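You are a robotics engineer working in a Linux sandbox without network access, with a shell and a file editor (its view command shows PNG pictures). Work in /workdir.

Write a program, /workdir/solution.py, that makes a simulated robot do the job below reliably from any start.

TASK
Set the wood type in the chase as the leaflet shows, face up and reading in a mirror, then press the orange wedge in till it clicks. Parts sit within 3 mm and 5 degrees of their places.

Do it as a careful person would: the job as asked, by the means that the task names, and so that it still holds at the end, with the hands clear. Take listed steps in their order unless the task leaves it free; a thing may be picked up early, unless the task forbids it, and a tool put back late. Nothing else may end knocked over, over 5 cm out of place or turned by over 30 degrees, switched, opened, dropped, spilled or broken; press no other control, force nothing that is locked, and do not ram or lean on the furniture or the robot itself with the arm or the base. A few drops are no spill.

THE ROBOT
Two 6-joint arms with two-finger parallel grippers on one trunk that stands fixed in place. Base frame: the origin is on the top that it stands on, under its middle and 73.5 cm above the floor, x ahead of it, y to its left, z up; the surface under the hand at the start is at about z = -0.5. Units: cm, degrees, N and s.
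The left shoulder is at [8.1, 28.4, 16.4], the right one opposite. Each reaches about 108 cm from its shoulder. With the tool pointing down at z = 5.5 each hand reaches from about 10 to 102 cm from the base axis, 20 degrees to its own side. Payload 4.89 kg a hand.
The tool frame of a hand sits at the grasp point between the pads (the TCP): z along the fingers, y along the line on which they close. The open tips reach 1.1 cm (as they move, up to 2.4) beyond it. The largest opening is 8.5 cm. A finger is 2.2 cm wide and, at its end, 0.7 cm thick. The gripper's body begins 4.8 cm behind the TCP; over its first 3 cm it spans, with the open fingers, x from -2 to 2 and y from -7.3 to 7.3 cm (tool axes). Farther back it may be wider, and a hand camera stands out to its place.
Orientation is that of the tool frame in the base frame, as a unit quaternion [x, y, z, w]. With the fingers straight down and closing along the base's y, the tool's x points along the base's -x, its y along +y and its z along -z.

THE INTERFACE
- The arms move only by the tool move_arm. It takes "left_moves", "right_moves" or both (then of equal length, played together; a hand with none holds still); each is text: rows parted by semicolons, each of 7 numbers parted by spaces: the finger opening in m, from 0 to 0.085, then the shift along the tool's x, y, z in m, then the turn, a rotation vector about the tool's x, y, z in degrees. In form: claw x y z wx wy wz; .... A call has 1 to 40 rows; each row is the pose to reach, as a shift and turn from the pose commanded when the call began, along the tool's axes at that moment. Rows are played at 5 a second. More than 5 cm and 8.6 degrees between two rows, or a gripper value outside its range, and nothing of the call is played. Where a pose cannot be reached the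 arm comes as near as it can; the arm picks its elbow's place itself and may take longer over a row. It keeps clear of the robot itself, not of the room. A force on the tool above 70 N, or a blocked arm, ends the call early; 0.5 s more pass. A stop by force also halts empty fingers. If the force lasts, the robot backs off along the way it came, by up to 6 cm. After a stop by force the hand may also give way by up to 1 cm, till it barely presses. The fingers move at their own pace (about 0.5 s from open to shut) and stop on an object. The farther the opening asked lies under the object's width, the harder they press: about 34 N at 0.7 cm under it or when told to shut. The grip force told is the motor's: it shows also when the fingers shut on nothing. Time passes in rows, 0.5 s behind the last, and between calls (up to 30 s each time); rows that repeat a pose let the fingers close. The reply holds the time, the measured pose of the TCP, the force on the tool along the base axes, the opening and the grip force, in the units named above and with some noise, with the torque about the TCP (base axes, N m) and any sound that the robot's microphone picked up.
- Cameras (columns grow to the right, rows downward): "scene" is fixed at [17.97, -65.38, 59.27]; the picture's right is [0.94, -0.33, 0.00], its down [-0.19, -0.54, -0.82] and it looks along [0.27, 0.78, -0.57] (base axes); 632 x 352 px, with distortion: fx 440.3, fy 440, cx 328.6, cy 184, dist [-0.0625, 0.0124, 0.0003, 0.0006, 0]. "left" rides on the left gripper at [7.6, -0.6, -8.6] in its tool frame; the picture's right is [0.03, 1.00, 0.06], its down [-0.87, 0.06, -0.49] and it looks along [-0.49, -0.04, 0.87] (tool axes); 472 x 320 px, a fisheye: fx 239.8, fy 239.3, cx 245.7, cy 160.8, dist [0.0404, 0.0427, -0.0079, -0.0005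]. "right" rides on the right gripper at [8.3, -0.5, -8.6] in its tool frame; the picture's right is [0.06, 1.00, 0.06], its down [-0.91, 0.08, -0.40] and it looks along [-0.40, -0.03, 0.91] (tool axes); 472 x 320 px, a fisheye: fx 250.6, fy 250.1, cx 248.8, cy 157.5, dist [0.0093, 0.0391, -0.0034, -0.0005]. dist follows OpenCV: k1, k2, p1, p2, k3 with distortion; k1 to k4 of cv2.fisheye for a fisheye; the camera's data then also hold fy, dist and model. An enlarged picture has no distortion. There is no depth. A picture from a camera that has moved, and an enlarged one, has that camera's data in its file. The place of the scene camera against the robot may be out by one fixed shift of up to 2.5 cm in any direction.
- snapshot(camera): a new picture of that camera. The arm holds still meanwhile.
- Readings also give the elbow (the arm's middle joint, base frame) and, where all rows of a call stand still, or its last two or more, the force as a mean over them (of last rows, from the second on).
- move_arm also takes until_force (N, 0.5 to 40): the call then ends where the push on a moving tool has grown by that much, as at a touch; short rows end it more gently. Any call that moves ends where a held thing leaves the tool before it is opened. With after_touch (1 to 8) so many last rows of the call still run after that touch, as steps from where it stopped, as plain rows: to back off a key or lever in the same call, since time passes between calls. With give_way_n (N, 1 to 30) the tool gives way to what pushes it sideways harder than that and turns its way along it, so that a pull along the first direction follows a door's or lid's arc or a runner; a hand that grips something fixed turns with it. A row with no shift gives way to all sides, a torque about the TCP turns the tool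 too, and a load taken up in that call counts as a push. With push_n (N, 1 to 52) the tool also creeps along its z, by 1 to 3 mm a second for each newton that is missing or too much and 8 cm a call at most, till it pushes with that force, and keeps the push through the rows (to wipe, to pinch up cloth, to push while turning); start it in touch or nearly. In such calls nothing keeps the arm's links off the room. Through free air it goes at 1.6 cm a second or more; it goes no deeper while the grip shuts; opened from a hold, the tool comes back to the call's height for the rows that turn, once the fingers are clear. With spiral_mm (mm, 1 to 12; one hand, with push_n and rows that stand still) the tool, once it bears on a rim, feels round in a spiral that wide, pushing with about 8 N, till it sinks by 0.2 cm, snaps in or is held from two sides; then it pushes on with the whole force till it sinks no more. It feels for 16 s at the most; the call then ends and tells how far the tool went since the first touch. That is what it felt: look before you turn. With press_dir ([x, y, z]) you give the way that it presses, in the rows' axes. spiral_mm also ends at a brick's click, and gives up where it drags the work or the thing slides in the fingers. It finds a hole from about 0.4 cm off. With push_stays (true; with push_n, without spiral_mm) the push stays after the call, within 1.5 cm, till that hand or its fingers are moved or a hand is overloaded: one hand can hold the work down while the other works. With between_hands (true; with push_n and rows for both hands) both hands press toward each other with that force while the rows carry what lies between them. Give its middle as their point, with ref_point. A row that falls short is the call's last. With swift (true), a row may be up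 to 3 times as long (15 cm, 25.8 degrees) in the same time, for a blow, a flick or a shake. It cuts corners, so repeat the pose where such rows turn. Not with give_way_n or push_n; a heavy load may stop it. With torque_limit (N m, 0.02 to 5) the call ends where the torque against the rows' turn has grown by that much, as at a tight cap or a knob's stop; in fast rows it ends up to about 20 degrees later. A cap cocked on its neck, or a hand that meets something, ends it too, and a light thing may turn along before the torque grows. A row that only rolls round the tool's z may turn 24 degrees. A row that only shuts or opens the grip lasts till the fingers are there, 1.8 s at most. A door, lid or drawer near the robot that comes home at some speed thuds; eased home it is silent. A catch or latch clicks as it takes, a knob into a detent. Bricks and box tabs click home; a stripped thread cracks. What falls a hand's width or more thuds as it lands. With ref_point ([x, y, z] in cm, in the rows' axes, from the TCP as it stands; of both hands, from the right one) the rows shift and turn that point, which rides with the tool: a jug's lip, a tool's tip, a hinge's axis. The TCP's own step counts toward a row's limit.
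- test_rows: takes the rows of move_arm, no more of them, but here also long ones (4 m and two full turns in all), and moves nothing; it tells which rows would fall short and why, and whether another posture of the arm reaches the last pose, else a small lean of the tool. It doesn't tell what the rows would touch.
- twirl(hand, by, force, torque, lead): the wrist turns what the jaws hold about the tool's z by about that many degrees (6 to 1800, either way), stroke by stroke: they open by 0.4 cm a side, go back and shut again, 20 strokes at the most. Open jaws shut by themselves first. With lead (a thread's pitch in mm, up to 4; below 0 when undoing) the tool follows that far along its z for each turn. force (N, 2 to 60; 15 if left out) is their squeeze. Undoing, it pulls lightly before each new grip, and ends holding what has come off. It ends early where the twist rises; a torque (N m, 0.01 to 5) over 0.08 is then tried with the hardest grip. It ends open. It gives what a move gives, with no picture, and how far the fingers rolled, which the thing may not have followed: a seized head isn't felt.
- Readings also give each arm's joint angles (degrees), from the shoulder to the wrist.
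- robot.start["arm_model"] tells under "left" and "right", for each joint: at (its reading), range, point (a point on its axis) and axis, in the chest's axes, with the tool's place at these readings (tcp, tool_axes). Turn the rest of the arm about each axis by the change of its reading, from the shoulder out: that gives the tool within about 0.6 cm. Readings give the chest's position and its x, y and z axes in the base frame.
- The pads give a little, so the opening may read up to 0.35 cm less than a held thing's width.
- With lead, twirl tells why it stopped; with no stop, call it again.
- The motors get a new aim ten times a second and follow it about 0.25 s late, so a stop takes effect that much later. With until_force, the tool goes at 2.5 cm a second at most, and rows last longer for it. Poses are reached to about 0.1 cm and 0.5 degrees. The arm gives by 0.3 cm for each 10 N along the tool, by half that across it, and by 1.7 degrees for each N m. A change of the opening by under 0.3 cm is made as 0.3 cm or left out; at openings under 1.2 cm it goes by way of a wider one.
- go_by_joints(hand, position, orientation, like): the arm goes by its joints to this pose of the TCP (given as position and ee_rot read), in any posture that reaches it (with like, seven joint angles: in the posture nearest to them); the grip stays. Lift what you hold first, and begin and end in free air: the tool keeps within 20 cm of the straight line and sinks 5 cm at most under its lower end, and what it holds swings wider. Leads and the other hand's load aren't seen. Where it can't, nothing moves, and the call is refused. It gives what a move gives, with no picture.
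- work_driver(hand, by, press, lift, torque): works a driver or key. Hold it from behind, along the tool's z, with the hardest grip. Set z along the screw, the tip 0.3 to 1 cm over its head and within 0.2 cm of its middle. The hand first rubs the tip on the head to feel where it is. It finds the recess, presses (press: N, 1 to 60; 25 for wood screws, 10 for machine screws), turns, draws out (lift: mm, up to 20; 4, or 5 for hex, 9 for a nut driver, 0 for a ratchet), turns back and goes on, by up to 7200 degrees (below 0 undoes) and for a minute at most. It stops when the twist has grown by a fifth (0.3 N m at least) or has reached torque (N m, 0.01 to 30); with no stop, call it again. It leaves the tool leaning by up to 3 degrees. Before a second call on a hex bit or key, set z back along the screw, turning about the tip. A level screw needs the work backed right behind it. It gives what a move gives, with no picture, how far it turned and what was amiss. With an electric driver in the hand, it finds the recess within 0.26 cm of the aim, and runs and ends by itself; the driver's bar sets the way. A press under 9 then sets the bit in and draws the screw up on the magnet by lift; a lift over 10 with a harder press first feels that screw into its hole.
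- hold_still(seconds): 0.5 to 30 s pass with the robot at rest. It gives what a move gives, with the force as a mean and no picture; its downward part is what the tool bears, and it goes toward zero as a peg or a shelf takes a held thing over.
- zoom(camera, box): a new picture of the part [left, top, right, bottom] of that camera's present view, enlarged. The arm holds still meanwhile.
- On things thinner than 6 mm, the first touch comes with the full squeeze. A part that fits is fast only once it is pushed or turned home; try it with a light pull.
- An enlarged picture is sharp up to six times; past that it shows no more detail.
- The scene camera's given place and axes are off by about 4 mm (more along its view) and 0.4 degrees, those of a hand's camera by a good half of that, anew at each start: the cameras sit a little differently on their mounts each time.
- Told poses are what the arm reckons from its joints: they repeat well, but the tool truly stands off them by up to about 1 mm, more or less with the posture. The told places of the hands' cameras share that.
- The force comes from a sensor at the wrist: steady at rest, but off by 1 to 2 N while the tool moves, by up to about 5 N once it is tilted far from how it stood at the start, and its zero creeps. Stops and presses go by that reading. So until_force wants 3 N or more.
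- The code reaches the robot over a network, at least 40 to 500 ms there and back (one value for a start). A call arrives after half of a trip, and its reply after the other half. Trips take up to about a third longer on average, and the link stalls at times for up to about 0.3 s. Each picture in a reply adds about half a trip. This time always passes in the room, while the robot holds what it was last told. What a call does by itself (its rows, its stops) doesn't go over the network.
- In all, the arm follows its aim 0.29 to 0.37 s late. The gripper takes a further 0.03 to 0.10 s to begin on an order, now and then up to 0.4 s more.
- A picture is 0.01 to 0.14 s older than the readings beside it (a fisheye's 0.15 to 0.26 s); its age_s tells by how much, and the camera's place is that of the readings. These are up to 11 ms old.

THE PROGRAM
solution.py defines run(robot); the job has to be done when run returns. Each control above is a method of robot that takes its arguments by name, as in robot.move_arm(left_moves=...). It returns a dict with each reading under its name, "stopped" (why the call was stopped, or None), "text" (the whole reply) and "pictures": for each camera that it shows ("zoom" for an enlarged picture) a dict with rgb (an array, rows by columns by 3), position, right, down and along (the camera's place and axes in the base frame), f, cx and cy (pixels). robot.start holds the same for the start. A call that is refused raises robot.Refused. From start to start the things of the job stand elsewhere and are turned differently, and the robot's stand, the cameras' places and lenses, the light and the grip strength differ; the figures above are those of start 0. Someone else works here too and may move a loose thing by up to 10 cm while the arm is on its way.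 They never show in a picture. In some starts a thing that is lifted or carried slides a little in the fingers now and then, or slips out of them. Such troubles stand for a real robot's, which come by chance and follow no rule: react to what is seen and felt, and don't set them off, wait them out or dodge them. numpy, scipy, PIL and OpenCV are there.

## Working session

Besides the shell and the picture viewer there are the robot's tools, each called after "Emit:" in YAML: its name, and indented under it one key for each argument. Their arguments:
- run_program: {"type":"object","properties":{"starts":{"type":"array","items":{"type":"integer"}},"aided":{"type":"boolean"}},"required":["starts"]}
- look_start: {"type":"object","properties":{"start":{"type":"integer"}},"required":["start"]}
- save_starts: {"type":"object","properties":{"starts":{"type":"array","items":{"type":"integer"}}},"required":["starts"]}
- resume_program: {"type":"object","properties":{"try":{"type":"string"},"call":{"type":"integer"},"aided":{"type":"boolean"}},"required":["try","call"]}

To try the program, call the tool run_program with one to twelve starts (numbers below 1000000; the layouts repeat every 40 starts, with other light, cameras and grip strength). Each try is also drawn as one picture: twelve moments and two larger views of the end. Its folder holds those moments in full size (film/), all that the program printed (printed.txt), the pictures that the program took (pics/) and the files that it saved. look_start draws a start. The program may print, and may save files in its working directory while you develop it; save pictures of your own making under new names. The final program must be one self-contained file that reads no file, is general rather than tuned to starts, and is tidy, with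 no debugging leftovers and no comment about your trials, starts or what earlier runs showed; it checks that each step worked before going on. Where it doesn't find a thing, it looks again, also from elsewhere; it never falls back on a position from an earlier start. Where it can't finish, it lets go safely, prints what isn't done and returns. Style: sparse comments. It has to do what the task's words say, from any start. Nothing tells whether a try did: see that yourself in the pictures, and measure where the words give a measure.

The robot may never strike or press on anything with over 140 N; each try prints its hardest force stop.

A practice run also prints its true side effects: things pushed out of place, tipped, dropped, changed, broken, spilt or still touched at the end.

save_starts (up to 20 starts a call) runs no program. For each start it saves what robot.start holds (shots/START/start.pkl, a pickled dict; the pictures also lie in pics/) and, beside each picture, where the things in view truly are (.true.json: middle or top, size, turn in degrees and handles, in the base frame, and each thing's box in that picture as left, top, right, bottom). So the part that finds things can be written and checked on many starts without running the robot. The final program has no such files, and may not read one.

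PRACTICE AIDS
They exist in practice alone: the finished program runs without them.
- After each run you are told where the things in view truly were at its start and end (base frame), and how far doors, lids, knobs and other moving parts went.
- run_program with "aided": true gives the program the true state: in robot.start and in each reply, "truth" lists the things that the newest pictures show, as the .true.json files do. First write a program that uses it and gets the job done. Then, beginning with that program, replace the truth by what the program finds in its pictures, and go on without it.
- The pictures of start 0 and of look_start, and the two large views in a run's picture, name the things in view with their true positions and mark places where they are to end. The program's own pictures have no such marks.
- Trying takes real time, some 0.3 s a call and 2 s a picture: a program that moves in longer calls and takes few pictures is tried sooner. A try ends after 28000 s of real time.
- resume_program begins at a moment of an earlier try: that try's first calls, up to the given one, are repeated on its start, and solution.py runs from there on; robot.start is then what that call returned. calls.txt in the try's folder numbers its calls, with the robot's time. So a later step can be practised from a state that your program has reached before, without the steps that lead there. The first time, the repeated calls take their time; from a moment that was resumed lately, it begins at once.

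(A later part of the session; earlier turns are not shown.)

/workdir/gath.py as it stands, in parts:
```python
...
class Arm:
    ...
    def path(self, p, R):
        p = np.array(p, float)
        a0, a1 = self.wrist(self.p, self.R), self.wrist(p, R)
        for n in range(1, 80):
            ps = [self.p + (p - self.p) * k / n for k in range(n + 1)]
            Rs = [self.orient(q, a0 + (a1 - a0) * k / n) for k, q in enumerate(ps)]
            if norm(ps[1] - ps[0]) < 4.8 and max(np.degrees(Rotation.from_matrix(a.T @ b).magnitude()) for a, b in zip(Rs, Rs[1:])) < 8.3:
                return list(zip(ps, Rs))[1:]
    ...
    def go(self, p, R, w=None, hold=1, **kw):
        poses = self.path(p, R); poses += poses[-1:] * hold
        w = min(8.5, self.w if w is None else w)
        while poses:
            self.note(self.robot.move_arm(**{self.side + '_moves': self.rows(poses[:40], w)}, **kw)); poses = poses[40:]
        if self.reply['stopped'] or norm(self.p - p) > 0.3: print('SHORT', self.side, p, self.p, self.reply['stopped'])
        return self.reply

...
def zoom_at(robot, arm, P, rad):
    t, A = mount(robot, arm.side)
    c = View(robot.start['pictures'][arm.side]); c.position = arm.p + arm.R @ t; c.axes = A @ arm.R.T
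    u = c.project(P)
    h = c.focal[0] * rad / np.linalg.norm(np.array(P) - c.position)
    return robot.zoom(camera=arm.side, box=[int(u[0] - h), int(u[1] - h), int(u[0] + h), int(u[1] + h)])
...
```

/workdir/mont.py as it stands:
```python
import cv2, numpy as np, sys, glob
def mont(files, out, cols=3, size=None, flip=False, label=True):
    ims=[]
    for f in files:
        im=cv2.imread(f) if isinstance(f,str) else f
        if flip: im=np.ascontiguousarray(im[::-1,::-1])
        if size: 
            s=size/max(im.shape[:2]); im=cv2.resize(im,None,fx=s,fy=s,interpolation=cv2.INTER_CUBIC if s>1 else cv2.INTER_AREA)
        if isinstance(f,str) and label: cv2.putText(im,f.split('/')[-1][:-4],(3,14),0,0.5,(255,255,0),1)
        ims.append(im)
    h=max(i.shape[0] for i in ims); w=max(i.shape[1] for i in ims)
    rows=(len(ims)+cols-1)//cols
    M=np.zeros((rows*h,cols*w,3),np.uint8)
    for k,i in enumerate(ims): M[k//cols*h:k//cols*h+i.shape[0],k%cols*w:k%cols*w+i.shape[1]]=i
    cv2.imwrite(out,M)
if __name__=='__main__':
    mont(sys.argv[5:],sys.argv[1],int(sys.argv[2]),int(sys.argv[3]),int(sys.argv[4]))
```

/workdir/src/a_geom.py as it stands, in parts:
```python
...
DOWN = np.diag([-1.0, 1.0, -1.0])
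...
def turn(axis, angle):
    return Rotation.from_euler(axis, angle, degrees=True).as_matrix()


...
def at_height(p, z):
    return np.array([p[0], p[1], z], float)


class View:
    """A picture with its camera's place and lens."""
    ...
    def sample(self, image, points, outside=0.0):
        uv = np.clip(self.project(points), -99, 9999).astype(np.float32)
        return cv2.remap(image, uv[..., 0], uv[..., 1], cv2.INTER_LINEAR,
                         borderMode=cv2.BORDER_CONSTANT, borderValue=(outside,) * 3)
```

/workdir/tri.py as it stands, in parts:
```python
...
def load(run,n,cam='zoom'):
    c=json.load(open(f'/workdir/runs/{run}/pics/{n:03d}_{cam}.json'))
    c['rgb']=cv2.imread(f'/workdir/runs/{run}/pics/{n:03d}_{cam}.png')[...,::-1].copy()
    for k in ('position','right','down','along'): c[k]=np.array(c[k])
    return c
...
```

```bash
cd /workdir; grep -n -e SHORT -e '^pre' -e '^down' -e '^close' runs/009_start0/printed.txt | cut -c1-330; f=(runs/009_start0/pics/*.png); python3 mont.py v/a.png 3 472 0 ${f[@]:14:6}; echo ${f[@]:14:6}
```

```text
1:SHORT left [15, 12, 55] [18.49 14.08 53.53] stopped in row 8 (left hand): the arm was blocked (forearm on something outside); the commanded pose is now the measured one
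2:SHORT left [-7.3  6.  55. ] [18.5  14.04 53.55] stopped in row 2 (left hand): the arm was blocked (forearm on something outside); the commanded pose is now the measured one
27:pre t 43.8 [18.04, 9.77, 8.92] F [-0.4, 0.4, -0.5] [-0.49, 0.17, -0.33] T [-0.04, -0.06, 0.01] w 4.6 0.1 None {'the left forearm leant on something, up to 12 N': '', 'hardest press of base, trunk or arm so far': '62 N', 'stops so far': 2}
28:down t 45.5 [18.02, 9.96, 3.09] F [-0.1, 0.0, 0.4] None T [-0.01, -0.04, 0.01] w 4.6 0.1 None {'the left forearm leant on something, up to 12 N': '', 'hardest press of base, trunk or arm so far': '62 N', 'stops so far': 2}
29:close t 47.1 [18.02, 9.96, 3.11] F [-0.3, -0.2, 0.3] None T [0.02, -0.04, 0.02] w 3.0 33.5 None {'the left forearm leant on something, up to 10 N': '', 'hardest press of base, trunk or arm so far': '62 N', 'stops so far': 2}
33:SHORT right [29.99662365 -5.94054531  3.6       ] [30.06 -5.93  4.92] stopped in row 1 (right hand): the force on the tool changed by as much as was asked; the commanded pose now lies on the row's line, as far along as the tool got
runs/009_start0/pics/036_scene.png runs/009_start0/pics/038_zoom.png runs/009_start0/pics/043_zoom.png runs/009_start0/pics/044_right.png runs/009_start0/pics/048_zoom.png runs/009_start0/pics/051_zoom.png
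```

View /workdir/v/a.png

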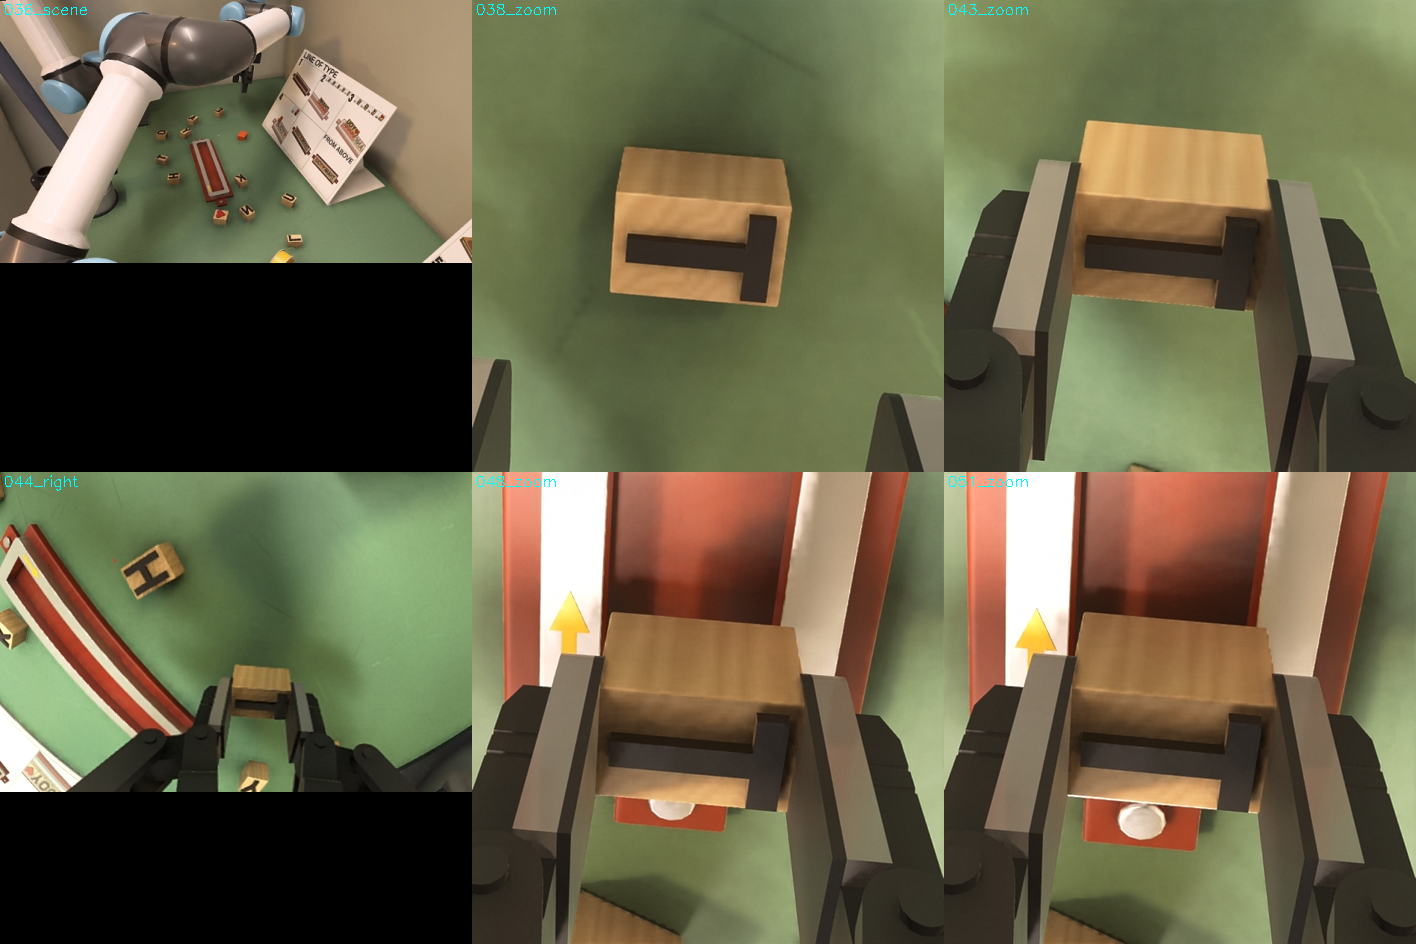

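```bash
cd /workdir; cat > t4.py <<'E'
import pickle,sys; sys.path.insert(0,'src')
from a_geom import *
from mont import mont
B = dict(t=(18,9.9,50),h=(20,1,-100),a=(30.5,28.2,-50),n=(34.4,-16.6,19),k=(36.4,-5.6,14),heart=(28.3,-15.8,62),y=(26.9,21.3,-56),o=(19.5,22.8,-113),u=(45.3,-16.1,36),l=(41.3,-27.3,-107),e=(40.3,30.1,-54))
D=pickle.load(open('runs/009_start0/glyph.pkl','rb'))
ims=[]
for n,(x,y,yaw) in B.items():
    v=View(D[n]); S=100
    gx,gy=np.meshgrid((np.arange(340)-169.5)/S,-(np.arange(340)-169.5)/S)
    c=np.array([x+0.1,y+0.03,2.06])
    for it in range(3):
        P=np.stack([gx,gy,0*gx],-1)@turn('z',yaw).T+c
        im=v.sample(v.rgb,P)
        f=im.astype(float)+5
        wood=(f[...,0]/f[...,1]>1.0)&(f[...,0]>150)
        g=cv2.cvtColor(im,cv2.COLOR_RGB2GRAY) if n!='heart' else im[...,1]
        body=ndimage.binary_fill_holes(ndimage.binary_closing(wood,iterations=6))
        pts=cv2.convexHull(np.argwhere(wood)[:,::-1].astype(np.int32)); 
        (cx,cy),(w,h),a=cv2.minAreaRect(pts)
        if a>45: a-=90; w,h=h,w
        c=c+turn('z',yaw)@np.array([(cx-169.5)/S,-(cy-169.5)/S,0]); yaw-=a
    print(n,round(w),round(h),c.round(2),round(yaw,1))
    im=np.ascontiguousarray(im[...,::-1])
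    for k in range(-3,4):
        q=int(169.5+k*50); im[q,::4]=(255,0,0); im[::4,q]=(255,0,0)
    ims.append(im)
mont(ims,'v/a.png',4)
E
python3 t4.py
```

```text
t 200 300 [18.19  9.85  2.06] 49.5
h 222 302 [20.12  0.9   2.06] -100.5
a 231 301 [30.69 28.13  2.06] -50.0
n 227 301 [ 34.51 -16.66   2.06] 18.6
k 225 302 [36.5  -5.74  2.06] 14.0
heart 273 303 [ 28.3  -15.91   2.06] 61.5
y 211 300 [27.09 21.19  2.06] -56.0
o 235 300 [19.67 22.69  2.06] -113.4
u 207 302 [ 45.43 -16.21   2.06] 35.2
l 181 297 [ 41.5  -27.43   2.06] -106.6
e 207 325 [40.45 29.99  2.06] -54.4
```

View /workdir/v/a.png

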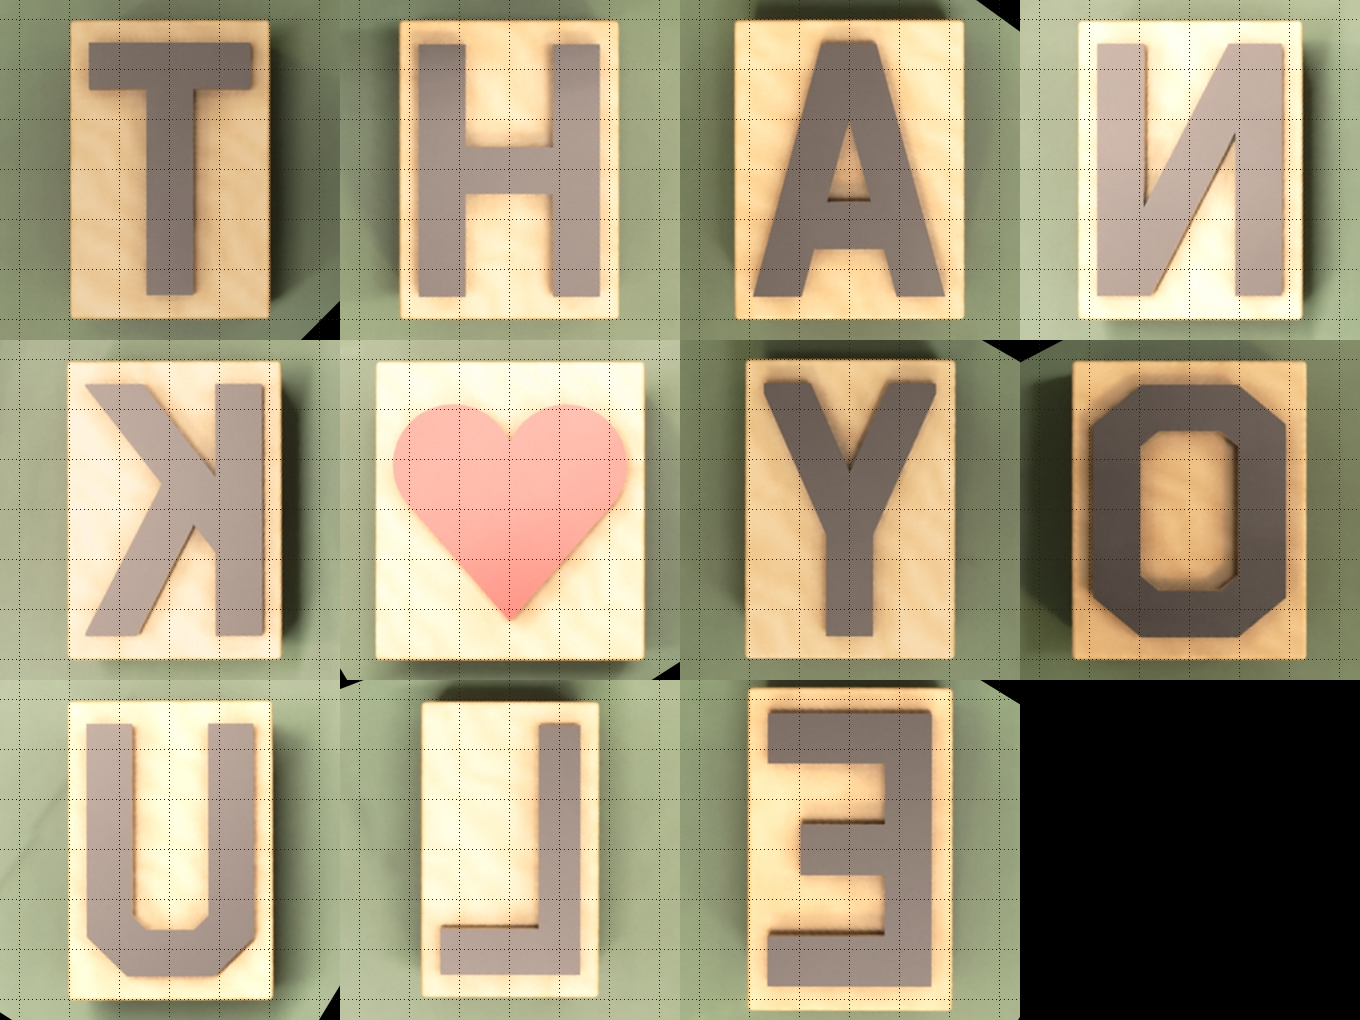

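```bash
cd /workdir; cat src/a_geom.py gath.py > solution.py; cat >> solution.py <<'E'

def run(robot):
    R, L = Arm(robot, 'right'), Arm(robot, 'left')
    D = []
    def snap(a):
        o = robot.snapshot(camera=a.side); D.append((a.side, o))
    def zm(a, P, r):
        try: D.append((a.side, zoom_at(robot, a, P, r)))
        except Exception as e: print(e)
    for a in (R, L): a.go(at_height(a.p, 37), DOWN)
    R.go([32,-22,37], DOWN)
    far = L.p[1] > 70
    if far: 
        L.go([40,70,37], turn('y',15)@DOWN); snap(L); zm(L,[32,65,2],13)
    L.go([38,30,37], DOWN); snap(L); zm(L,[40,30,2],13)
    L.go([38,30,37], turn('y',25)@DOWN); snap(L); zm(L,[25,32,2],13)
    R.go([36,-20,37], DOWN); snap(R); zm(R,[40,-10,2],13)
    R.go([38,-2,37], turn('y',25)@DOWN); snap(R); zm(R,[25,0,2],13)
    print([k for k in L.reply if 'press' in k or 'leant' in k] or '', end='')
    pickle.dump((robot.start, D), open('survey.pkl','wb'))
E
```

```text
(no output)
```

Emit:
run_program:
  starts: [41,42,44,45,46,50,53,57,63,65,71,78]

```text
start 41: the program ran to its end; ended at 16 s after 15 calls; force stops 0; side effects: none; picture: runs/010_start41/film.png
truly, at the start (base frame, cm): letter t type block middle [24.8, 30.3, 0.1], turned 73.0 degrees; letter h type block middle [22.3, -8.9, 0.1], turned 130.0 degrees; letter a type block middle [15.3, 13.0, 0.1], turned -55.0 degrees; letter n type block middle [18.0, -6.4, 0.1], turned 130.0 degrees; letter k type block middle [41.4, -2.2, 0.1], turned 22.0 degrees; heart type block middle [39.7, -14.3, 0.1], turned -143.0 degrees; letter y type block middle [11.9, 17.3, 0.1], turned -122.0 degrees; letter o type block middle [11.7, -7.4, 0.1], turned 72.0 degrees; letter u type block middle [21.6,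 40.4, 0.1], turned -156.0 degrees; lock wedge middle [31.2, 18.4, -0.2], turned -48.0 degrees; type leaflet middle [56.8, -5.2, 12.5], turned -85.0 degrees; letter e type block middle [32.9, 38.7, 0.3], turned -74.0 degrees; letter l type block middle [35.4, -25.0, 0.3], turned -106.0 degrees
truly, at the end (base frame, cm): letter t type block middle [24.8, 30.3, 0.1], turned 73.0 degrees; letter h type block middle [22.3, -8.9, 0.1], turned 130.0 degrees; letter a type block middle [15.3, 13.0, 0.1], turned -55.0 degrees; letter n type block middle [18.0, -6.4, 0.1], turned 130.0 degrees; letter k type block middle [41.4, -2.2, 0.1], turned 22.0 degrees; heart type block middle [39.7, -14.3, 0.1], turned -143.0 degrees; letter y type block middle [11.9, 17.3, 0.1], turned -122.0 degrees; letter o type block middle [11.7, -7.4, 0.1], turned 72.0 degrees; letter u type block middle [21.6, 40.4, 0.1], turned -156.0 degrees; lock wedge middle [31.2, 18.4, -0.2], turned -48.0 degrees; type leaflet middle [56.8, -5.2, 12.5], turned -85.0 degrees; letter e type block middle [32.9, 38.7, 0.3], turned -74.0 degrees; letter l type block middle [35.4, -25.0, 0.3], turned -106.0 degrees

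start 42: the program ran to its end; ended at 15 s after 15 calls; force stops 0; side effects: none; picture: runs/010_start42/film.png
truly, at the start (base frame, cm): letter t type block middle [33.2, 12.6, 0.8], turned 7.0 degrees; letter h type block middle [37.9, 6.7, 0.8], turned -115.0 degrees; letter a type block middle [22.0, -11.8, 0.8], turned 111.0 degrees; letter n type block middle [35.3, 29.6, 0.8], turned -34.0 degrees; letter k type block middle [44.0, 1.8, 0.8], turned -4.0 degrees; heart type block middle [36.0, -3.0, 0.8], turned 51.0 degrees; letter y type block middle [39.1, -10.1, 0.8], turned -86.0 degrees; letter o type block middle [32.3, 20.1, 0.8], turned 175.0 degrees; letter u type block middle [28.8, -10.6, 0.8], turned -145.0 degrees; lock wedge middle [31.8, -15.8, 0.4], turned -29.0 degrees; type leaflet middle [60.0, 12.1, 13.8], turned -82.0 degrees; yellow ribbon spool middle [49.6, -29.7, 3.1], turned -104.0 degrees; letter l type block middle [41.7, -15.6, 1.1], turned -83.0 degrees; blue ribbon spool middle [48.1, -35.5, 2.9], turned 76.0 degrees; dispenser cheek middle [36.2, -31.0, 3.1], turned -45.0 degrees; spool rest middle [48.0, -35.9, 0.5], turned -104.0 degrees
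truly, at the end (base frame, cm): letter t type block middle [33.2, 12.6, 0.8], turned 7.0 degrees; letter h type block middle [37.9, 6.7, 0.8], turned -115.0 degrees; letter a type block middle [22.0, -11.8, 0.8], turned 111.0 degrees; letter n type block middle [35.3, 29.6, 0.8], turned -34.0 degrees; letter k type block middle [44.0, 1.8, 0.8], turned -4.0 degrees; heart type block middle [36.0, -3.0, 0.8], turned 51.0 degrees; letter y type block middle [39.1, -10.1, 0.8], turned -86.0 degrees; letter o type block middle [32.3, 20.1, 0.8], turned 175.0 degrees; letter u type block middle [28.8, -10.6, 0.8], turned -145.0 degrees; lock wedge middle [31.8, -15.8, 0.4], turned -29.0 degrees; type leaflet middle [60.0, 12.1, 13.8], turned -82.0 degrees; letter e type block middle [31.0, 41.9, 1.1], turned -37.0 degrees; letter l type block middle [41.7, -15.6, 1.1], turned -83.0 degrees; dispenser cheek middle [32.7, -27.5, 3.1], turned -45.0 degrees; dispenser cheek middle [36.2, -31.0, 3.1], turned -45.0 degrees

start 44: the program ran to its end; ended at 14 s after 15 calls; force stops 0; side effects: none; picture: runs/010_start44/film.png
truly, at the start (base frame, cm): letter t type block middle [5.9, 13.1, 0.4], turned 31.0 degrees; letter h type block middle [19.4, 17.2, 0.4], turned -128.0 degrees; letter a type block middle [40.8, 38.6, 0.4], turned -121.0 degrees; letter n type block middle [33.2, -2.9, 0.4], turned -35.0 degrees; letter k type block middle [43.7, 15.5, 0.4], turned 114.0 degrees; heart type block middle [25.9, 20.2, 0.4], turned 115.0 degrees; letter y type block middle [40.4, 21.9, 0.4], turned 66.0 degrees; letter o type block middle [16.3, 39.2, 0.4], turned 95.0 degrees; letter u type block middle [8.6, -12.1, 0.4], turned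 -132.0 degrees; lock wedge middle [21.0, -1.9, 0.0], turned 166.0 degrees; letter e type block middle [41.5, 49.6, 0.2], turned 96.0 degrees; type leaflet middle [61.2, 17.6, 13.3], turned -95.0 degrees; letter l type block middle [42.7, -11.7, 0.7], turned -119.0 degrees; yellow ribbon spool middle [41.7, -22.2, 2.3], turned 54.0 degrees; blue ribbon spool middle [38.3, -26.8, 2.3], turned 54.0 degrees; dispenser cheek middle [27.3, -18.0, 3.2], turned 15.0 degrees
truly, at the end (base frame, cm): letter t type block middle [5.9, 13.1, 0.4], turned 31.0 degrees; letter h type block middle [19.4, 17.2, 0.4], turned -128.0 degrees; letter a type block middle [40.8, 38.6, 0.4], turned -121.0 degrees; letter n type block middle [33.2, -2.9, 0.4], turned -35.0 degrees; letter k type block middle [43.7, 15.5, 0.4], turned 114.0 degrees; heart type block middle [25.9, 20.2, 0.4], turned 115.0 degrees; letter y type block middle [40.4, 21.9, 0.4], turned 66.0 degrees; letter o type block middle [16.3, 39.2, 0.4], turned 95.0 degrees; letter u type block middle [8.6, -12.1, 0.4], turned -132.0 degrees; lock wedge middle [21.0, -1.9, 0.0], turned 166.0 degrees; letter l type block middle [42.7, -11.7, 0.7], turned -119.0 degrees; type leaflet middle [61.2, 17.6, 13.3], turned -95.0 degrees; dispenser cheek middle [27.3, -18.0, 3.2], turned 15.0 degrees; yellow ribbon spool middle [41.7, -22.2, 2.3], turned 54.0 degrees; dispenser cheek middle [21.9, -19.5, 3.2], turned 15.0 degrees; letter e type block middle [41.5, 49.6, 0.2], turned 96.0 degrees

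start 45: the program ran to its end; ended at 14 s after 15 calls; force stops 0; side effects: none; picture: runs/010_start45/film.png
truly, at the start (base frame, cm): letter t type block middle [17.0, -18.8, 0.3], turned 107.0 degrees; letter h type block middle [21.4, -10.2, 0.3], turned -109.0 degrees; letter a type block middle [31.0, 28.6, 0.3], turned 27.0 degrees; letter n type block middle [12.2, 4.5, 0.3], turned -170.0 degrees; letter k type block middle [10.6, 24.8, 0.3], turned -70.0 degrees; heart type block middle [32.1, 7.8, 0.3], turned -149.0 degrees; letter y type block middle [31.7, 19.6, 0.3], turned 132.0 degrees; letter o type block middle [35.3, 0.3, 0.3], turned -53.0 degrees; letter u type block middle [24.9, 21.3, 0.3], turned -15.0 degrees; lock wedge middle [26.2, -10.7, -0.1], turned 140.0 degrees; type leaflet middle [49.0, 20.4, 12.8], turned -75.0 degrees; letter l type block middle [30.7, -15.7, 0.2], turned -26.0 degrees; dispenser cheek middle [30.9, -26.4, 2.6], turned 29.0 degrees; yellow ribbon spool middle [43.2, -29.3, 2.5], turned -67.0 degrees
truly, at the end (base frame, cm): letter t type block middle [17.0, -18.8, 0.3], turned 107.0 degrees; letter h type block middle [21.4, -10.2, 0.3], turned -109.0 degrees; letter a type block middle [31.0, 28.6, 0.3], turned 27.0 degrees; letter n type block middle [12.2, 4.5, 0.3], turned -170.0 degrees; letter k type block middle [10.6, 24.8, 0.3], turned -70.0 degrees; heart type block middle [32.1, 7.8, 0.3], turned -149.0 degrees; letter y type block middle [31.7, 19.6, 0.3], turned 132.0 degrees; letter o type block middle [35.3, 0.3, 0.3], turned -53.0 degrees; letter u type block middle [24.9, 21.3, 0.3], turned -15.0 degrees; lock wedge middle [26.2, -10.7, -0.1], turned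 140.0 degrees; type leaflet middle [49.0, 20.4, 12.8], turned -75.0 degrees; letter l type block middle [30.7, -15.7, 0.2], turned -26.0 degrees; letter e type block middle [18.9, 33.7, 0.0], turned 142.0 degrees; dispenser cheek middle [30.9, -26.4, 2.6], turned 29.0 degrees; yellow ribbon spool middle [43.2, -29.3, 2.5], turned -67.0 degrees

start 46: the program ran to its end; ended at 17 s after 18 calls; force stops 0; side effects: none; picture: runs/010_start46/film.png
truly, at the start (base frame, cm): letter t type block middle [37.2, 57.5, 0.2], turned -170.0 degrees; letter h type block middle [31.7, 72.7, 0.2], turned 29.0 degrees; letter a type block middle [28.3, 17.6, 0.2], turned 134.0 degrees; letter n type block middle [44.9, 55.1, 0.2], turned -100.0 degrees; letter k type block middle [45.6, 30.5, 0.2], turned 123.0 degrees; heart type block middle [24.0, 42.2, 0.2], turned -87.0 degrees; letter y type block middle [28.4, 36.8, 0.2], turned 172.0 degrees; letter o type block middle [17.4, 25.9, 0.2], turned -99.0 degrees; letter u type block middle [40.1, 41.9, 0.2], turned -106.0 degrees; lock wedge middle [45.2, 49.9, -0.2], turned -29.0 degrees; yellow ribbon spool middle [35.5, 0.4, 2.6], turned 90.0 degrees; blue ribbon spool middle [35.5, -5.6, 2.8], turned 90.0 degrees; letter l type block middle [37.2, 7.4, 0.2], turned -109.0 degrees; red ribbon spool middle [35.4, -12.1, 2.7], turned 90.0 degrees; spool rest middle [35.5, -6.1, 0.0], turned -90.0 degrees; dispenser cheek middle [26.1, 0.7, 2.5], turned -10.0 degrees
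truly, at the end (base frame, cm): letter t type block middle [37.2, 57.5, 0.2], turned -170.0 degrees; letter h type block middle [31.7, 72.7, 0.2], turned 29.0 degrees; letter a type block middle [28.3, 17.6, 0.2], turned 134.0 degrees; letter n type block middle [44.9, 55.1, 0.2], turned -100.0 degrees; letter k type block middle [45.6, 30.5, 0.2], turned 123.0 degrees; heart type block middle [24.0, 42.2, 0.2], turned -87.0 degrees; letter y type block middle [28.4, 36.8, 0.2], turned 172.0 degrees; letter o type block middle [17.4, 25.9, 0.2], turned -99.0 degrees; letter u type block middle [40.1, 41.9, 0.2], turned -106.0 degrees; lock wedge middle [45.2, 49.9, -0.2], turned -29.0 degrees; blue ribbon spool middle [35.5, -5.6, 2.8], turned 90.0 degrees; yellow ribbon spool middle [35.5, 0.4, 2.6], turned 90.0 degrees; red ribbon spool middle [35.4, -12.1, 2.7], turned 90.0 degrees; dispenser cheek middle [26.1, 0.7, 2.5], turned -10.0 degrees; spool rest middle [35.5, -6.1, 0.0], turned -90.0 degrees; letter l type block middle [37.2, 7.4, 0.2], turned -109.0 degrees

start 50: the program ran to its end; ended at 13 s after 15 calls; force stops 0; side effects: none; picture: runs/010_start50/film.png
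truly, at the start (base frame, cm): letter t type block middle [34.8, -6.7, 0.5], turned 18.0 degrees; letter h type block middle [20.5, 3.6, 0.5], turned -176.0 degrees; letter a type block middle [37.1, 14.7, 0.5], turned 101.0 degrees; letter n type block middle [38.0, 8.8, 0.5], turned -58.0 degrees; letter k type block middle [27.4, -19.2, 0.5], turned -102.0 degrees; heart type block middle [40.9, -19.8, 0.5], turned 78.0 degrees; letter y type block middle [34.2, 1.5, 0.5], turned -144.0 degrees; letter o type block middle [26.5, -25.4, 0.5], turned 9.0 degrees; lock wedge middle [38.8, 21.9, 0.2], turned -124.0 degrees; type leaflet middle [58.2, 3.6, 12.7], turned -91.0 degrees; yellow ribbon spool middle [38.6, -33.4, 2.9], turned 77.0 degrees; letter e type block middle [33.2, 29.0, 0.3], turned 46.0 degrees; blue ribbon spool middle [37.3, -38.7, 3.1], turned -103.0 degrees; letter l type block middle [34.6, -17.1, 0.5], turned -109.0 degrees; spool rest middle [37.2, -39.1, 0.3], turned -103.0 degrees; red ribbon spool middle [36.0, -44.4, 2.7], turned 77.0 degrees
truly, at the end (base frame, cm): letter t type block middle [34.8, -6.7, 0.5], turned 18.0 degrees; letter h type block middle [20.5, 3.6, 0.5], turned -176.0 degrees; letter a type block middle [37.1, 14.7, 0.5], turned 101.0 degrees; letter n type block middle [38.0, 8.8, 0.5], turned -58.0 degrees; letter k type block middle [27.4, -19.2, 0.5], turned -102.0 degrees; heart type block middle [40.9, -19.8, 0.5], turned 78.0 degrees; letter y type block middle [34.2, 1.5, 0.5], turned -144.0 degrees; letter o type block middle [26.5, -25.4, 0.5], turned 9.0 degrees; letter u type block middle [12.5, -6.8, 0.5], turned 35.0 degrees; lock wedge middle [38.8, 21.9, 0.2], turned -124.0 degrees; type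 leaflet middle [58.2, 3.6, 12.7], turned -91.0 degrees; letter e type block middle [33.2, 29.0, 0.3], turned 46.0 degrees; letter l type block middle [34.6, -17.1, 0.5], turned -109.0 degrees

start 53: the program ran to its end; ended at 16 s after 15 calls; force stops 0; side effects: none; picture: runs/010_start53/film.png
truly, at the start (base frame, cm): letter t type block middle [24.2, 19.8, 0.8], turned 153.0 degrees; letter h type block middle [7.2, 58.7, 0.8], turned 154.0 degrees; letter a type block middle [19.5, 3.5, 0.8], turned -172.0 degrees; letter n type block middle [37.3, 6.4, 0.8], turned -104.0 degrees; letter k type block middle [39.1, 19.4, 0.8], turned 4.0 degrees; heart type block middle [21.5, 31.1, 0.8], turned 2.0 degrees; letter y type block middle [26.4, 4.3, 0.8], turned 87.0 degrees; letter o type block middle [23.7, 51.6, 0.8], turned -37.0 degrees; letter u type block middle [18.8, 21.2, 0.8], turned 71.0 degrees; lock wedge middle [27.2, -3.0, 0.5], turned -92.0 degrees; type leaflet middle [56.9, 23.5, 13.7], turned -86.0 degrees; letter l type block middle [39.9, -7.4, 0.8], turned -121.0 degrees; yellow ribbon spool middle [48.7, -18.0, 3.1], turned 127.0 degrees; letter e type block middle [30.7, 59.1, 0.8], turned -34.0 degrees; blue ribbon spool middle [48.8, -23.3, 3.1], turned -98.0 degrees; dispenser cheek middle [30.1, -18.7, 3.3], turned 47.0 degrees
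truly, at the end (base frame, cm): letter t type block middle [24.2, 19.8, 0.8], turned 153.0 degrees; letter h type block middle [7.2, 58.7, 0.8], turned 154.0 degrees; letter a type block middle [19.5, 3.5, 0.8], turned -172.0 degrees; letter n type block middle [37.3, 6.4, 0.8], turned -104.0 degrees; letter k type block middle [39.1, 19.4, 0.8], turned 4.0 degrees; heart type block middle [21.5, 31.1, 0.8], turned 2.0 degrees; letter y type block middle [26.4, 4.3, 0.8], turned 87.0 degrees; letter o type block middle [23.7, 51.6, 0.8], turned -37.0 degrees; letter u type block middle [18.8, 21.2, 0.8], turned 71.0 degrees; lock wedge middle [27.2, -3.0, 0.5], turned -92.0 degrees; type leaflet middle [56.9, 23.5, 13.7], turned -86.0 degrees; letter l type block middle [39.9, -7.4, 0.8], turned -121.0 degrees; dispenser cheek middle [30.1, -18.7, 3.3], turned 47.0 degrees; yellow ribbon spool middle [48.7, -18.0, 3.1], turned 127.0 degrees; dispenser cheek middle [26.7, -22.4, 3.3], turned 47.0 degrees; blue ribbon spool middle [48.8, -23.3, 3.1], turned -98.0 degrees

start 57: the program ran to its end; ended at 12 s after 15 calls; force stops 0; side effects: none; picture: runs/010_start57/film.png
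truly, at the start (base frame, cm): letter t type block middle [38.2, -17.7, 0.7], turned -100.0 degrees; letter h type block middle [31.1, -23.9, 0.7], turned 85.0 degrees; letter a type block middle [8.4, -21.6, 0.7], turned 171.0 degrees; letter n type block middle [41.5, -7.2, 0.7], turned 158.0 degrees; letter k type block middle [24.7, -15.5, 0.7], turned 60.0 degrees; heart type block middle [20.2, 22.8, 0.7], turned -89.0 degrees; letter y type block middle [21.1, -7.8, 0.7], turned 120.0 degrees; letter o type block middle [23.6, 5.7, 0.7], turned -123.0 degrees; letter u type block middle [45.1, 26.2, 0.7], turned 162.0 degrees; lock wedge middle [40.5, 12.1, 0.3], turned 90.0 degrees; type leaflet middle [60.7, -1.8, 12.6], turned -90.0 degrees; blue ribbon spool middle [37.1, -43.3, 3.2], turned 105.0 degrees; red ribbon spool middle [38.5, -48.7, 3.3], turned 105.0 degrees; yellow ribbon spool middle [35.7, -38.2, 2.9], turned -75.0 degrees; letter l type block middle [38.4, -29.5, 0.6], turned -139.0 degrees; spool rest middle [37.2, -43.7, 0.4], turned -75.0 degrees
truly, at the end (base frame, cm): letter t type block middle [38.2, -17.7, 0.7], turned -100.0 degrees; letter h type block middle [31.1, -23.9, 0.7], turned 85.0 degrees; letter a type block middle [8.4, -21.6, 0.7], turned 171.0 degrees; letter n type block middle [41.5, -7.2, 0.7], turned 158.0 degrees; letter k type block middle [24.7, -15.5, 0.7], turned 60.0 degrees; heart type block middle [20.2, 22.8, 0.7], turned -89.0 degrees; letter y type block middle [21.1, -7.8, 0.7], turned 120.0 degrees; letter o type block middle [23.6, 5.7, 0.7], turned -123.0 degrees; letter u type block middle [45.1, 26.2, 0.7], turned 162.0 degrees; lock wedge middle [40.5, 12.1, 0.3], turned 90.0 degrees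; letter e type block middle [43.9, 33.1, 0.9], turned -78.0 degrees; type leaflet middle [60.7, -1.8, 12.6], turned -90.0 degrees

start 63: the program ran to its end; ended at 14 s after 15 calls; force stops 0; side effects: none; picture: runs/010_start63/film.png
truly, at the start (base frame, cm): letter t type block middle [23.6, -16.1, 0.6], turned 13.0 degrees; letter h type block middle [15.2, 23.7, 0.6], turned -86.0 degrees; letter a type block middle [36.2, -2.0, 0.6], turned 132.0 degrees; letter n type block middle [45.4, -13.9, 0.6], turned -49.0 degrees; letter k type block middle [42.1, -6.4, 0.6], turned -158.0 degrees; heart type block middle [32.4, 5.1, 0.6], turned 47.0 degrees; letter y type block middle [14.6, 3.8, 0.6], turned 20.0 degrees; letter o type block middle [46.0, -2.2, 0.6], turned -166.0 degrees; letter u type block middle [41.7, 6.0, 0.6], turned 123.0 degrees; lock wedge middle [10.4, 22.0, 0.2], turned -176.0 degrees; type leaflet middle [57.5, 13.1, 13.6], turned -78.0 degrees; dispenser leaflet middle [70.7, -50.5, 13.6], turned -78.0 degrees; red ribbon spool middle [50.8, -42.3, 3.2], turned 136.0 degrees; blue ribbon spool middle [46.2, -37.9, 3.1], turned 136.0 degrees; yellow ribbon spool middle [41.9, -33.8, 3.0], turned -44.0 degrees; spool rest middle [46.5, -38.2, 0.3], turned -44.0 degrees
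truly, at the end (base frame, cm): letter t type block middle [23.6, -16.1, 0.6], turned 13.0 degrees; letter h type block middle [15.2, 23.7, 0.6], turned -86.0 degrees; letter a type block middle [36.2, -2.0, 0.6], turned 132.0 degrees; letter n type block middle [45.4, -13.9, 0.6], turned -49.0 degrees; letter k type block middle [42.1, -6.4, 0.6], turned -158.0 degrees; heart type block middle [32.4, 5.1, 0.6], turned 47.0 degrees; letter y type block middle [14.6, 3.8, 0.6], turned 20.0 degrees; letter o type block middle [46.0, -2.2, 0.6], turned -166.0 degrees; letter u type block middle [41.7, 6.0, 0.6], turned 123.0 degrees; lock wedge middle [10.4, 22.0, 0.2], turned -176.0 degrees; type leaflet middle [57.5, 13.1, 13.6], turned -78.0 degrees; letter e type block middle [25.8, 31.0, 0.5], turned -74.0 degrees; letter l type block middle [36.8, -20.4, 0.5], turned -34.0 degrees

start 65: the program ran to its end; ended at 16 s after 15 calls; force stops 0; side effects: none; picture: runs/010_start65/film.png
truly, at the start (base frame, cm): letter t type block middle [13.2, -19.0, 0.3], turned 80.0 degrees; letter h type block middle [20.6, 21.5, 0.3], turned 84.0 degrees; letter a type block middle [13.1, 2.7, 0.3], turned -26.0 degrees; letter n type block middle [16.2, -12.8, 0.3], turned 108.0 degrees; letter k type block middle [16.3, -2.0, 0.3], turned -133.0 degrees; heart type block middle [13.9, 29.2, 0.3], turned 151.0 degrees; letter y type block middle [11.9, 7.9, 0.3], turned 32.0 degrees; letter o type block middle [11.5, -4.9, 0.3], turned -138.0 degrees; letter u type block middle [10.1, 14.9, 0.3], turned -89.0 degrees; lock wedge middle [29.2, -4.9, -0.1], turned -11.0 degrees; type leaflet middle [46.0, 10.9, 12.6], turned -92.0 degrees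; letter l type block middle [34.3, -27.3, 0.2], turned -78.0 degrees; yellow ribbon spool middle [38.9, -41.2, 2.8], turned -112.0 degrees; letter e type block middle [26.2, 26.9, 0.6], turned -141.0 degrees; blue ribbon spool middle [36.9, -46.1, 2.7], turned -112.0 degrees
truly, at the end (base frame, cm): letter t type block middle [13.2, -19.0, 0.3], turned 80.0 degrees; letter h type block middle [20.6, 21.5, 0.3], turned 84.0 degrees; letter a type block middle [13.1, 2.7, 0.3], turned -26.0 degrees; letter n type block middle [16.2, -12.8, 0.3], turned 108.0 degrees; letter k type block middle [16.3, -2.0, 0.3], turned -133.0 degrees; heart type block middle [13.9, 29.2, 0.3], turned 151.0 degrees; letter y type block middle [11.9, 7.9, 0.3], turned 32.0 degrees; letter o type block middle [11.5, -4.9, 0.3], turned -138.0 degrees; letter u type block middle [10.1, 14.9, 0.3], turned -89.0 degrees; lock wedge middle [29.2, -4.9, -0.1], turned -11.0 degrees; type leaflet middle [46.0, 10.9, 12.6], turned -92.0 degrees; letter e type block middle [26.2, 26.9, 0.6], turned -141.0 degrees; letter l type block middle [34.3, -27.3, 0.2], turned -78.0 degrees

start 71: the program ran to its end; ended at 20 s after 18 calls; force stops 0; side effects: none; picture: runs/010_start71/film.png
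truly, at the start (base frame, cm): letter t type block middle [45.2, 56.6, 0.3], turned -112.0 degrees; letter h type block middle [21.3, 43.8, 0.3], turned -30.0 degrees; letter a type block middle [27.8, 67.9, 0.3], turned 174.0 degrees; letter n type block middle [52.2, 63.4, 0.3], turned 60.0 degrees; letter k type block middle [48.8, 44.0, 0.3], turned -158.0 degrees; heart type block middle [58.9, 68.7, 0.3], turned 129.0 degrees; letter y type block middle [28.1, 56.5, 0.3], turned 179.0 degrees; letter o type block middle [49.6, 71.2, 0.3], turned -49.0 degrees; letter u type block middle [30.3, 49.0, 0.3], turned -26.0 degrees; lock wedge middle [39.7, 36.6, -0.1], turned -140.0 degrees; red ribbon spool middle [37.9, 5.7, 2.7], turned -116.0 degrees; blue ribbon spool middle [40.4, 10.9, 2.7], turned -116.0 degrees; yellow ribbon spool middle [42.7, 15.8, 3.1], turned -116.0 degrees; spool rest middle [40.2, 10.6, 0.1], turned -116.0 degrees; dispenser cheek middle [29.2, 17.1, 2.6], turned 30.0 degrees; dispenser leaflet middle [54.6, -15.2, 11.5], turned -108.0 degrees
truly, at the end (base frame, cm): letter t type block middle [45.2, 56.6, 0.3], turned -112.0 degrees; letter h type block middle [21.3, 43.8, 0.3], turned -30.0 degrees; letter a type block middle [27.8, 67.9, 0.3], turned 174.0 degrees; letter n type block middle [52.2, 63.4, 0.3], turned 60.0 degrees; letter k type block middle [48.8, 44.0, 0.3], turned -158.0 degrees; heart type block middle [58.9, 68.7, 0.3], turned 129.0 degrees; letter y type block middle [28.1, 56.5, 0.3], turned 179.0 degrees; letter o type block middle [49.6, 71.2, 0.3], turned -49.0 degrees; letter u type block middle [30.3, 49.0, 0.3], turned -26.0 degrees; lock wedge middle [39.7, 36.6, -0.1], turned -140.0 degrees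; red ribbon spool middle [37.9, 5.7, 2.7], turned -116.0 degrees; dispenser leaflet middle [54.6, -15.2, 11.5], turned -108.0 degrees; dispenser cheek middle [33.4, 19.5, 2.6], turned 30.0 degrees; blue ribbon spool middle [40.4, 10.9, 2.7], turned -116.0 degrees; yellow ribbon spool middle [42.7, 15.8, 3.1], turned -116.0 degrees; letter l type block middle [43.0, 24.2, 0.4], turned -104.0 degrees

start 78: the program ran to its end; ended at 18 s after 18 calls; force stops 0; side effects: none; picture: runs/010_start78/film.png
truly, at the start (base frame, cm): letter t type block middle [50.7, 52.0, 0.3], turned -100.0 degrees; letter h type block middle [48.7, 62.2, 0.3], turned -137.0 degrees; letter a type block middle [17.1, 36.2, 0.3], turned 9.0 degrees; letter n type block middle [44.2, 44.3, 0.3], turned 28.0 degrees; letter k type block middle [41.4, 13.5, 0.3], turned 88.0 degrees; heart type block middle [35.6, 71.9, 0.3], turned -2.0 degrees; letter y type block middle [34.7, 58.0, 0.3], turned -38.0 degrees; letter o type block middle [22.4, 41.5, 0.3], turned 160.0 degrees; letter u type block middle [47.2, 34.1, 0.3], turned -158.0 degrees; lock wedge middle [41.8, 29.6, -0.1], turned -12.0 degrees; yellow ribbon spool middle [43.0, 5.3, 2.7], turned 74.0 degrees; blue ribbon spool middle [41.3, -0.4, 2.5], turned -106.0 degrees; red ribbon spool middle [39.6, -6.5, 2.8], turned 74.0 degrees; spool rest middle [41.2, -0.8, 0.0], turned -106.0 degrees; dispenser cheek middle [29.6, 2.5, 2.8], turned -34.0 degrees; letter l type block middle [36.3, 11.2, 0.1], turned -103.0 degrees
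truly, at the end (base frame, cm): letter t type block middle [50.7, 52.0, 0.3], turned -100.0 degrees; letter h type block middle [48.7, 62.2, 0.3], turned -137.0 degrees; letter a type block middle [17.1, 36.2, 0.3], turned 9.0 degrees; letter n type block middle [44.2, 44.3, 0.3], turned 28.0 degrees; letter k type block middle [41.4, 13.5, 0.3], turned 88.0 degrees; heart type block middle [35.6, 71.9, 0.3], turned -2.0 degrees; letter y type block middle [34.7, 58.0, 0.3], turned -38.0 degrees; letter o type block middle [22.4, 41.5, 0.3], turned 160.0 degrees; letter u type block middle [47.2, 34.1, 0.3], turned -158.0 degrees; lock wedge middle [41.8, 29.6, -0.1], turned -12.0 degrees; red ribbon spool middle [39.6, -6.5, 2.8], turned 74.0 degrees; blue ribbon spool middle [41.3, -0.4, 2.5], turned -106.0 degrees; yellow ribbon spool middle [43.0, 5.3, 2.7], turned 74.0 degrees; dispenser cheek middle [29.6, 2.5, 2.8], turned -34.0 degrees; spool rest middle [41.2, -0.8, 0.0], turned -106.0 degrees; dispenser cheek middle [25.3, 5.5, 2.8], turned -34.0 degrees
```

```bash
cd /workdir; cat runs/010*/printed.txt
cat > t5.py <<'E'
import pickle,sys,glob; sys.path.insert(0,'src')
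from a_geom import *
from mont import mont
ims=[]
for s in (41,42,44,45,46,50,53,57,63,65,71,78):
    st,D=pickle.load(open(f'runs/010_start{s}/survey.pkl','rb'))
    V=[View(o['pictures'][side]) for side,o in D if side in o['pictures']]
    ims+= [V[-3].rgb[...,::-1].copy(),V[-2].rgb[...,::-1].copy()]
mont(ims,'v/a.png',4,size=380,flip=True)
E
python3 t5.py
```

```text
(no output)
```

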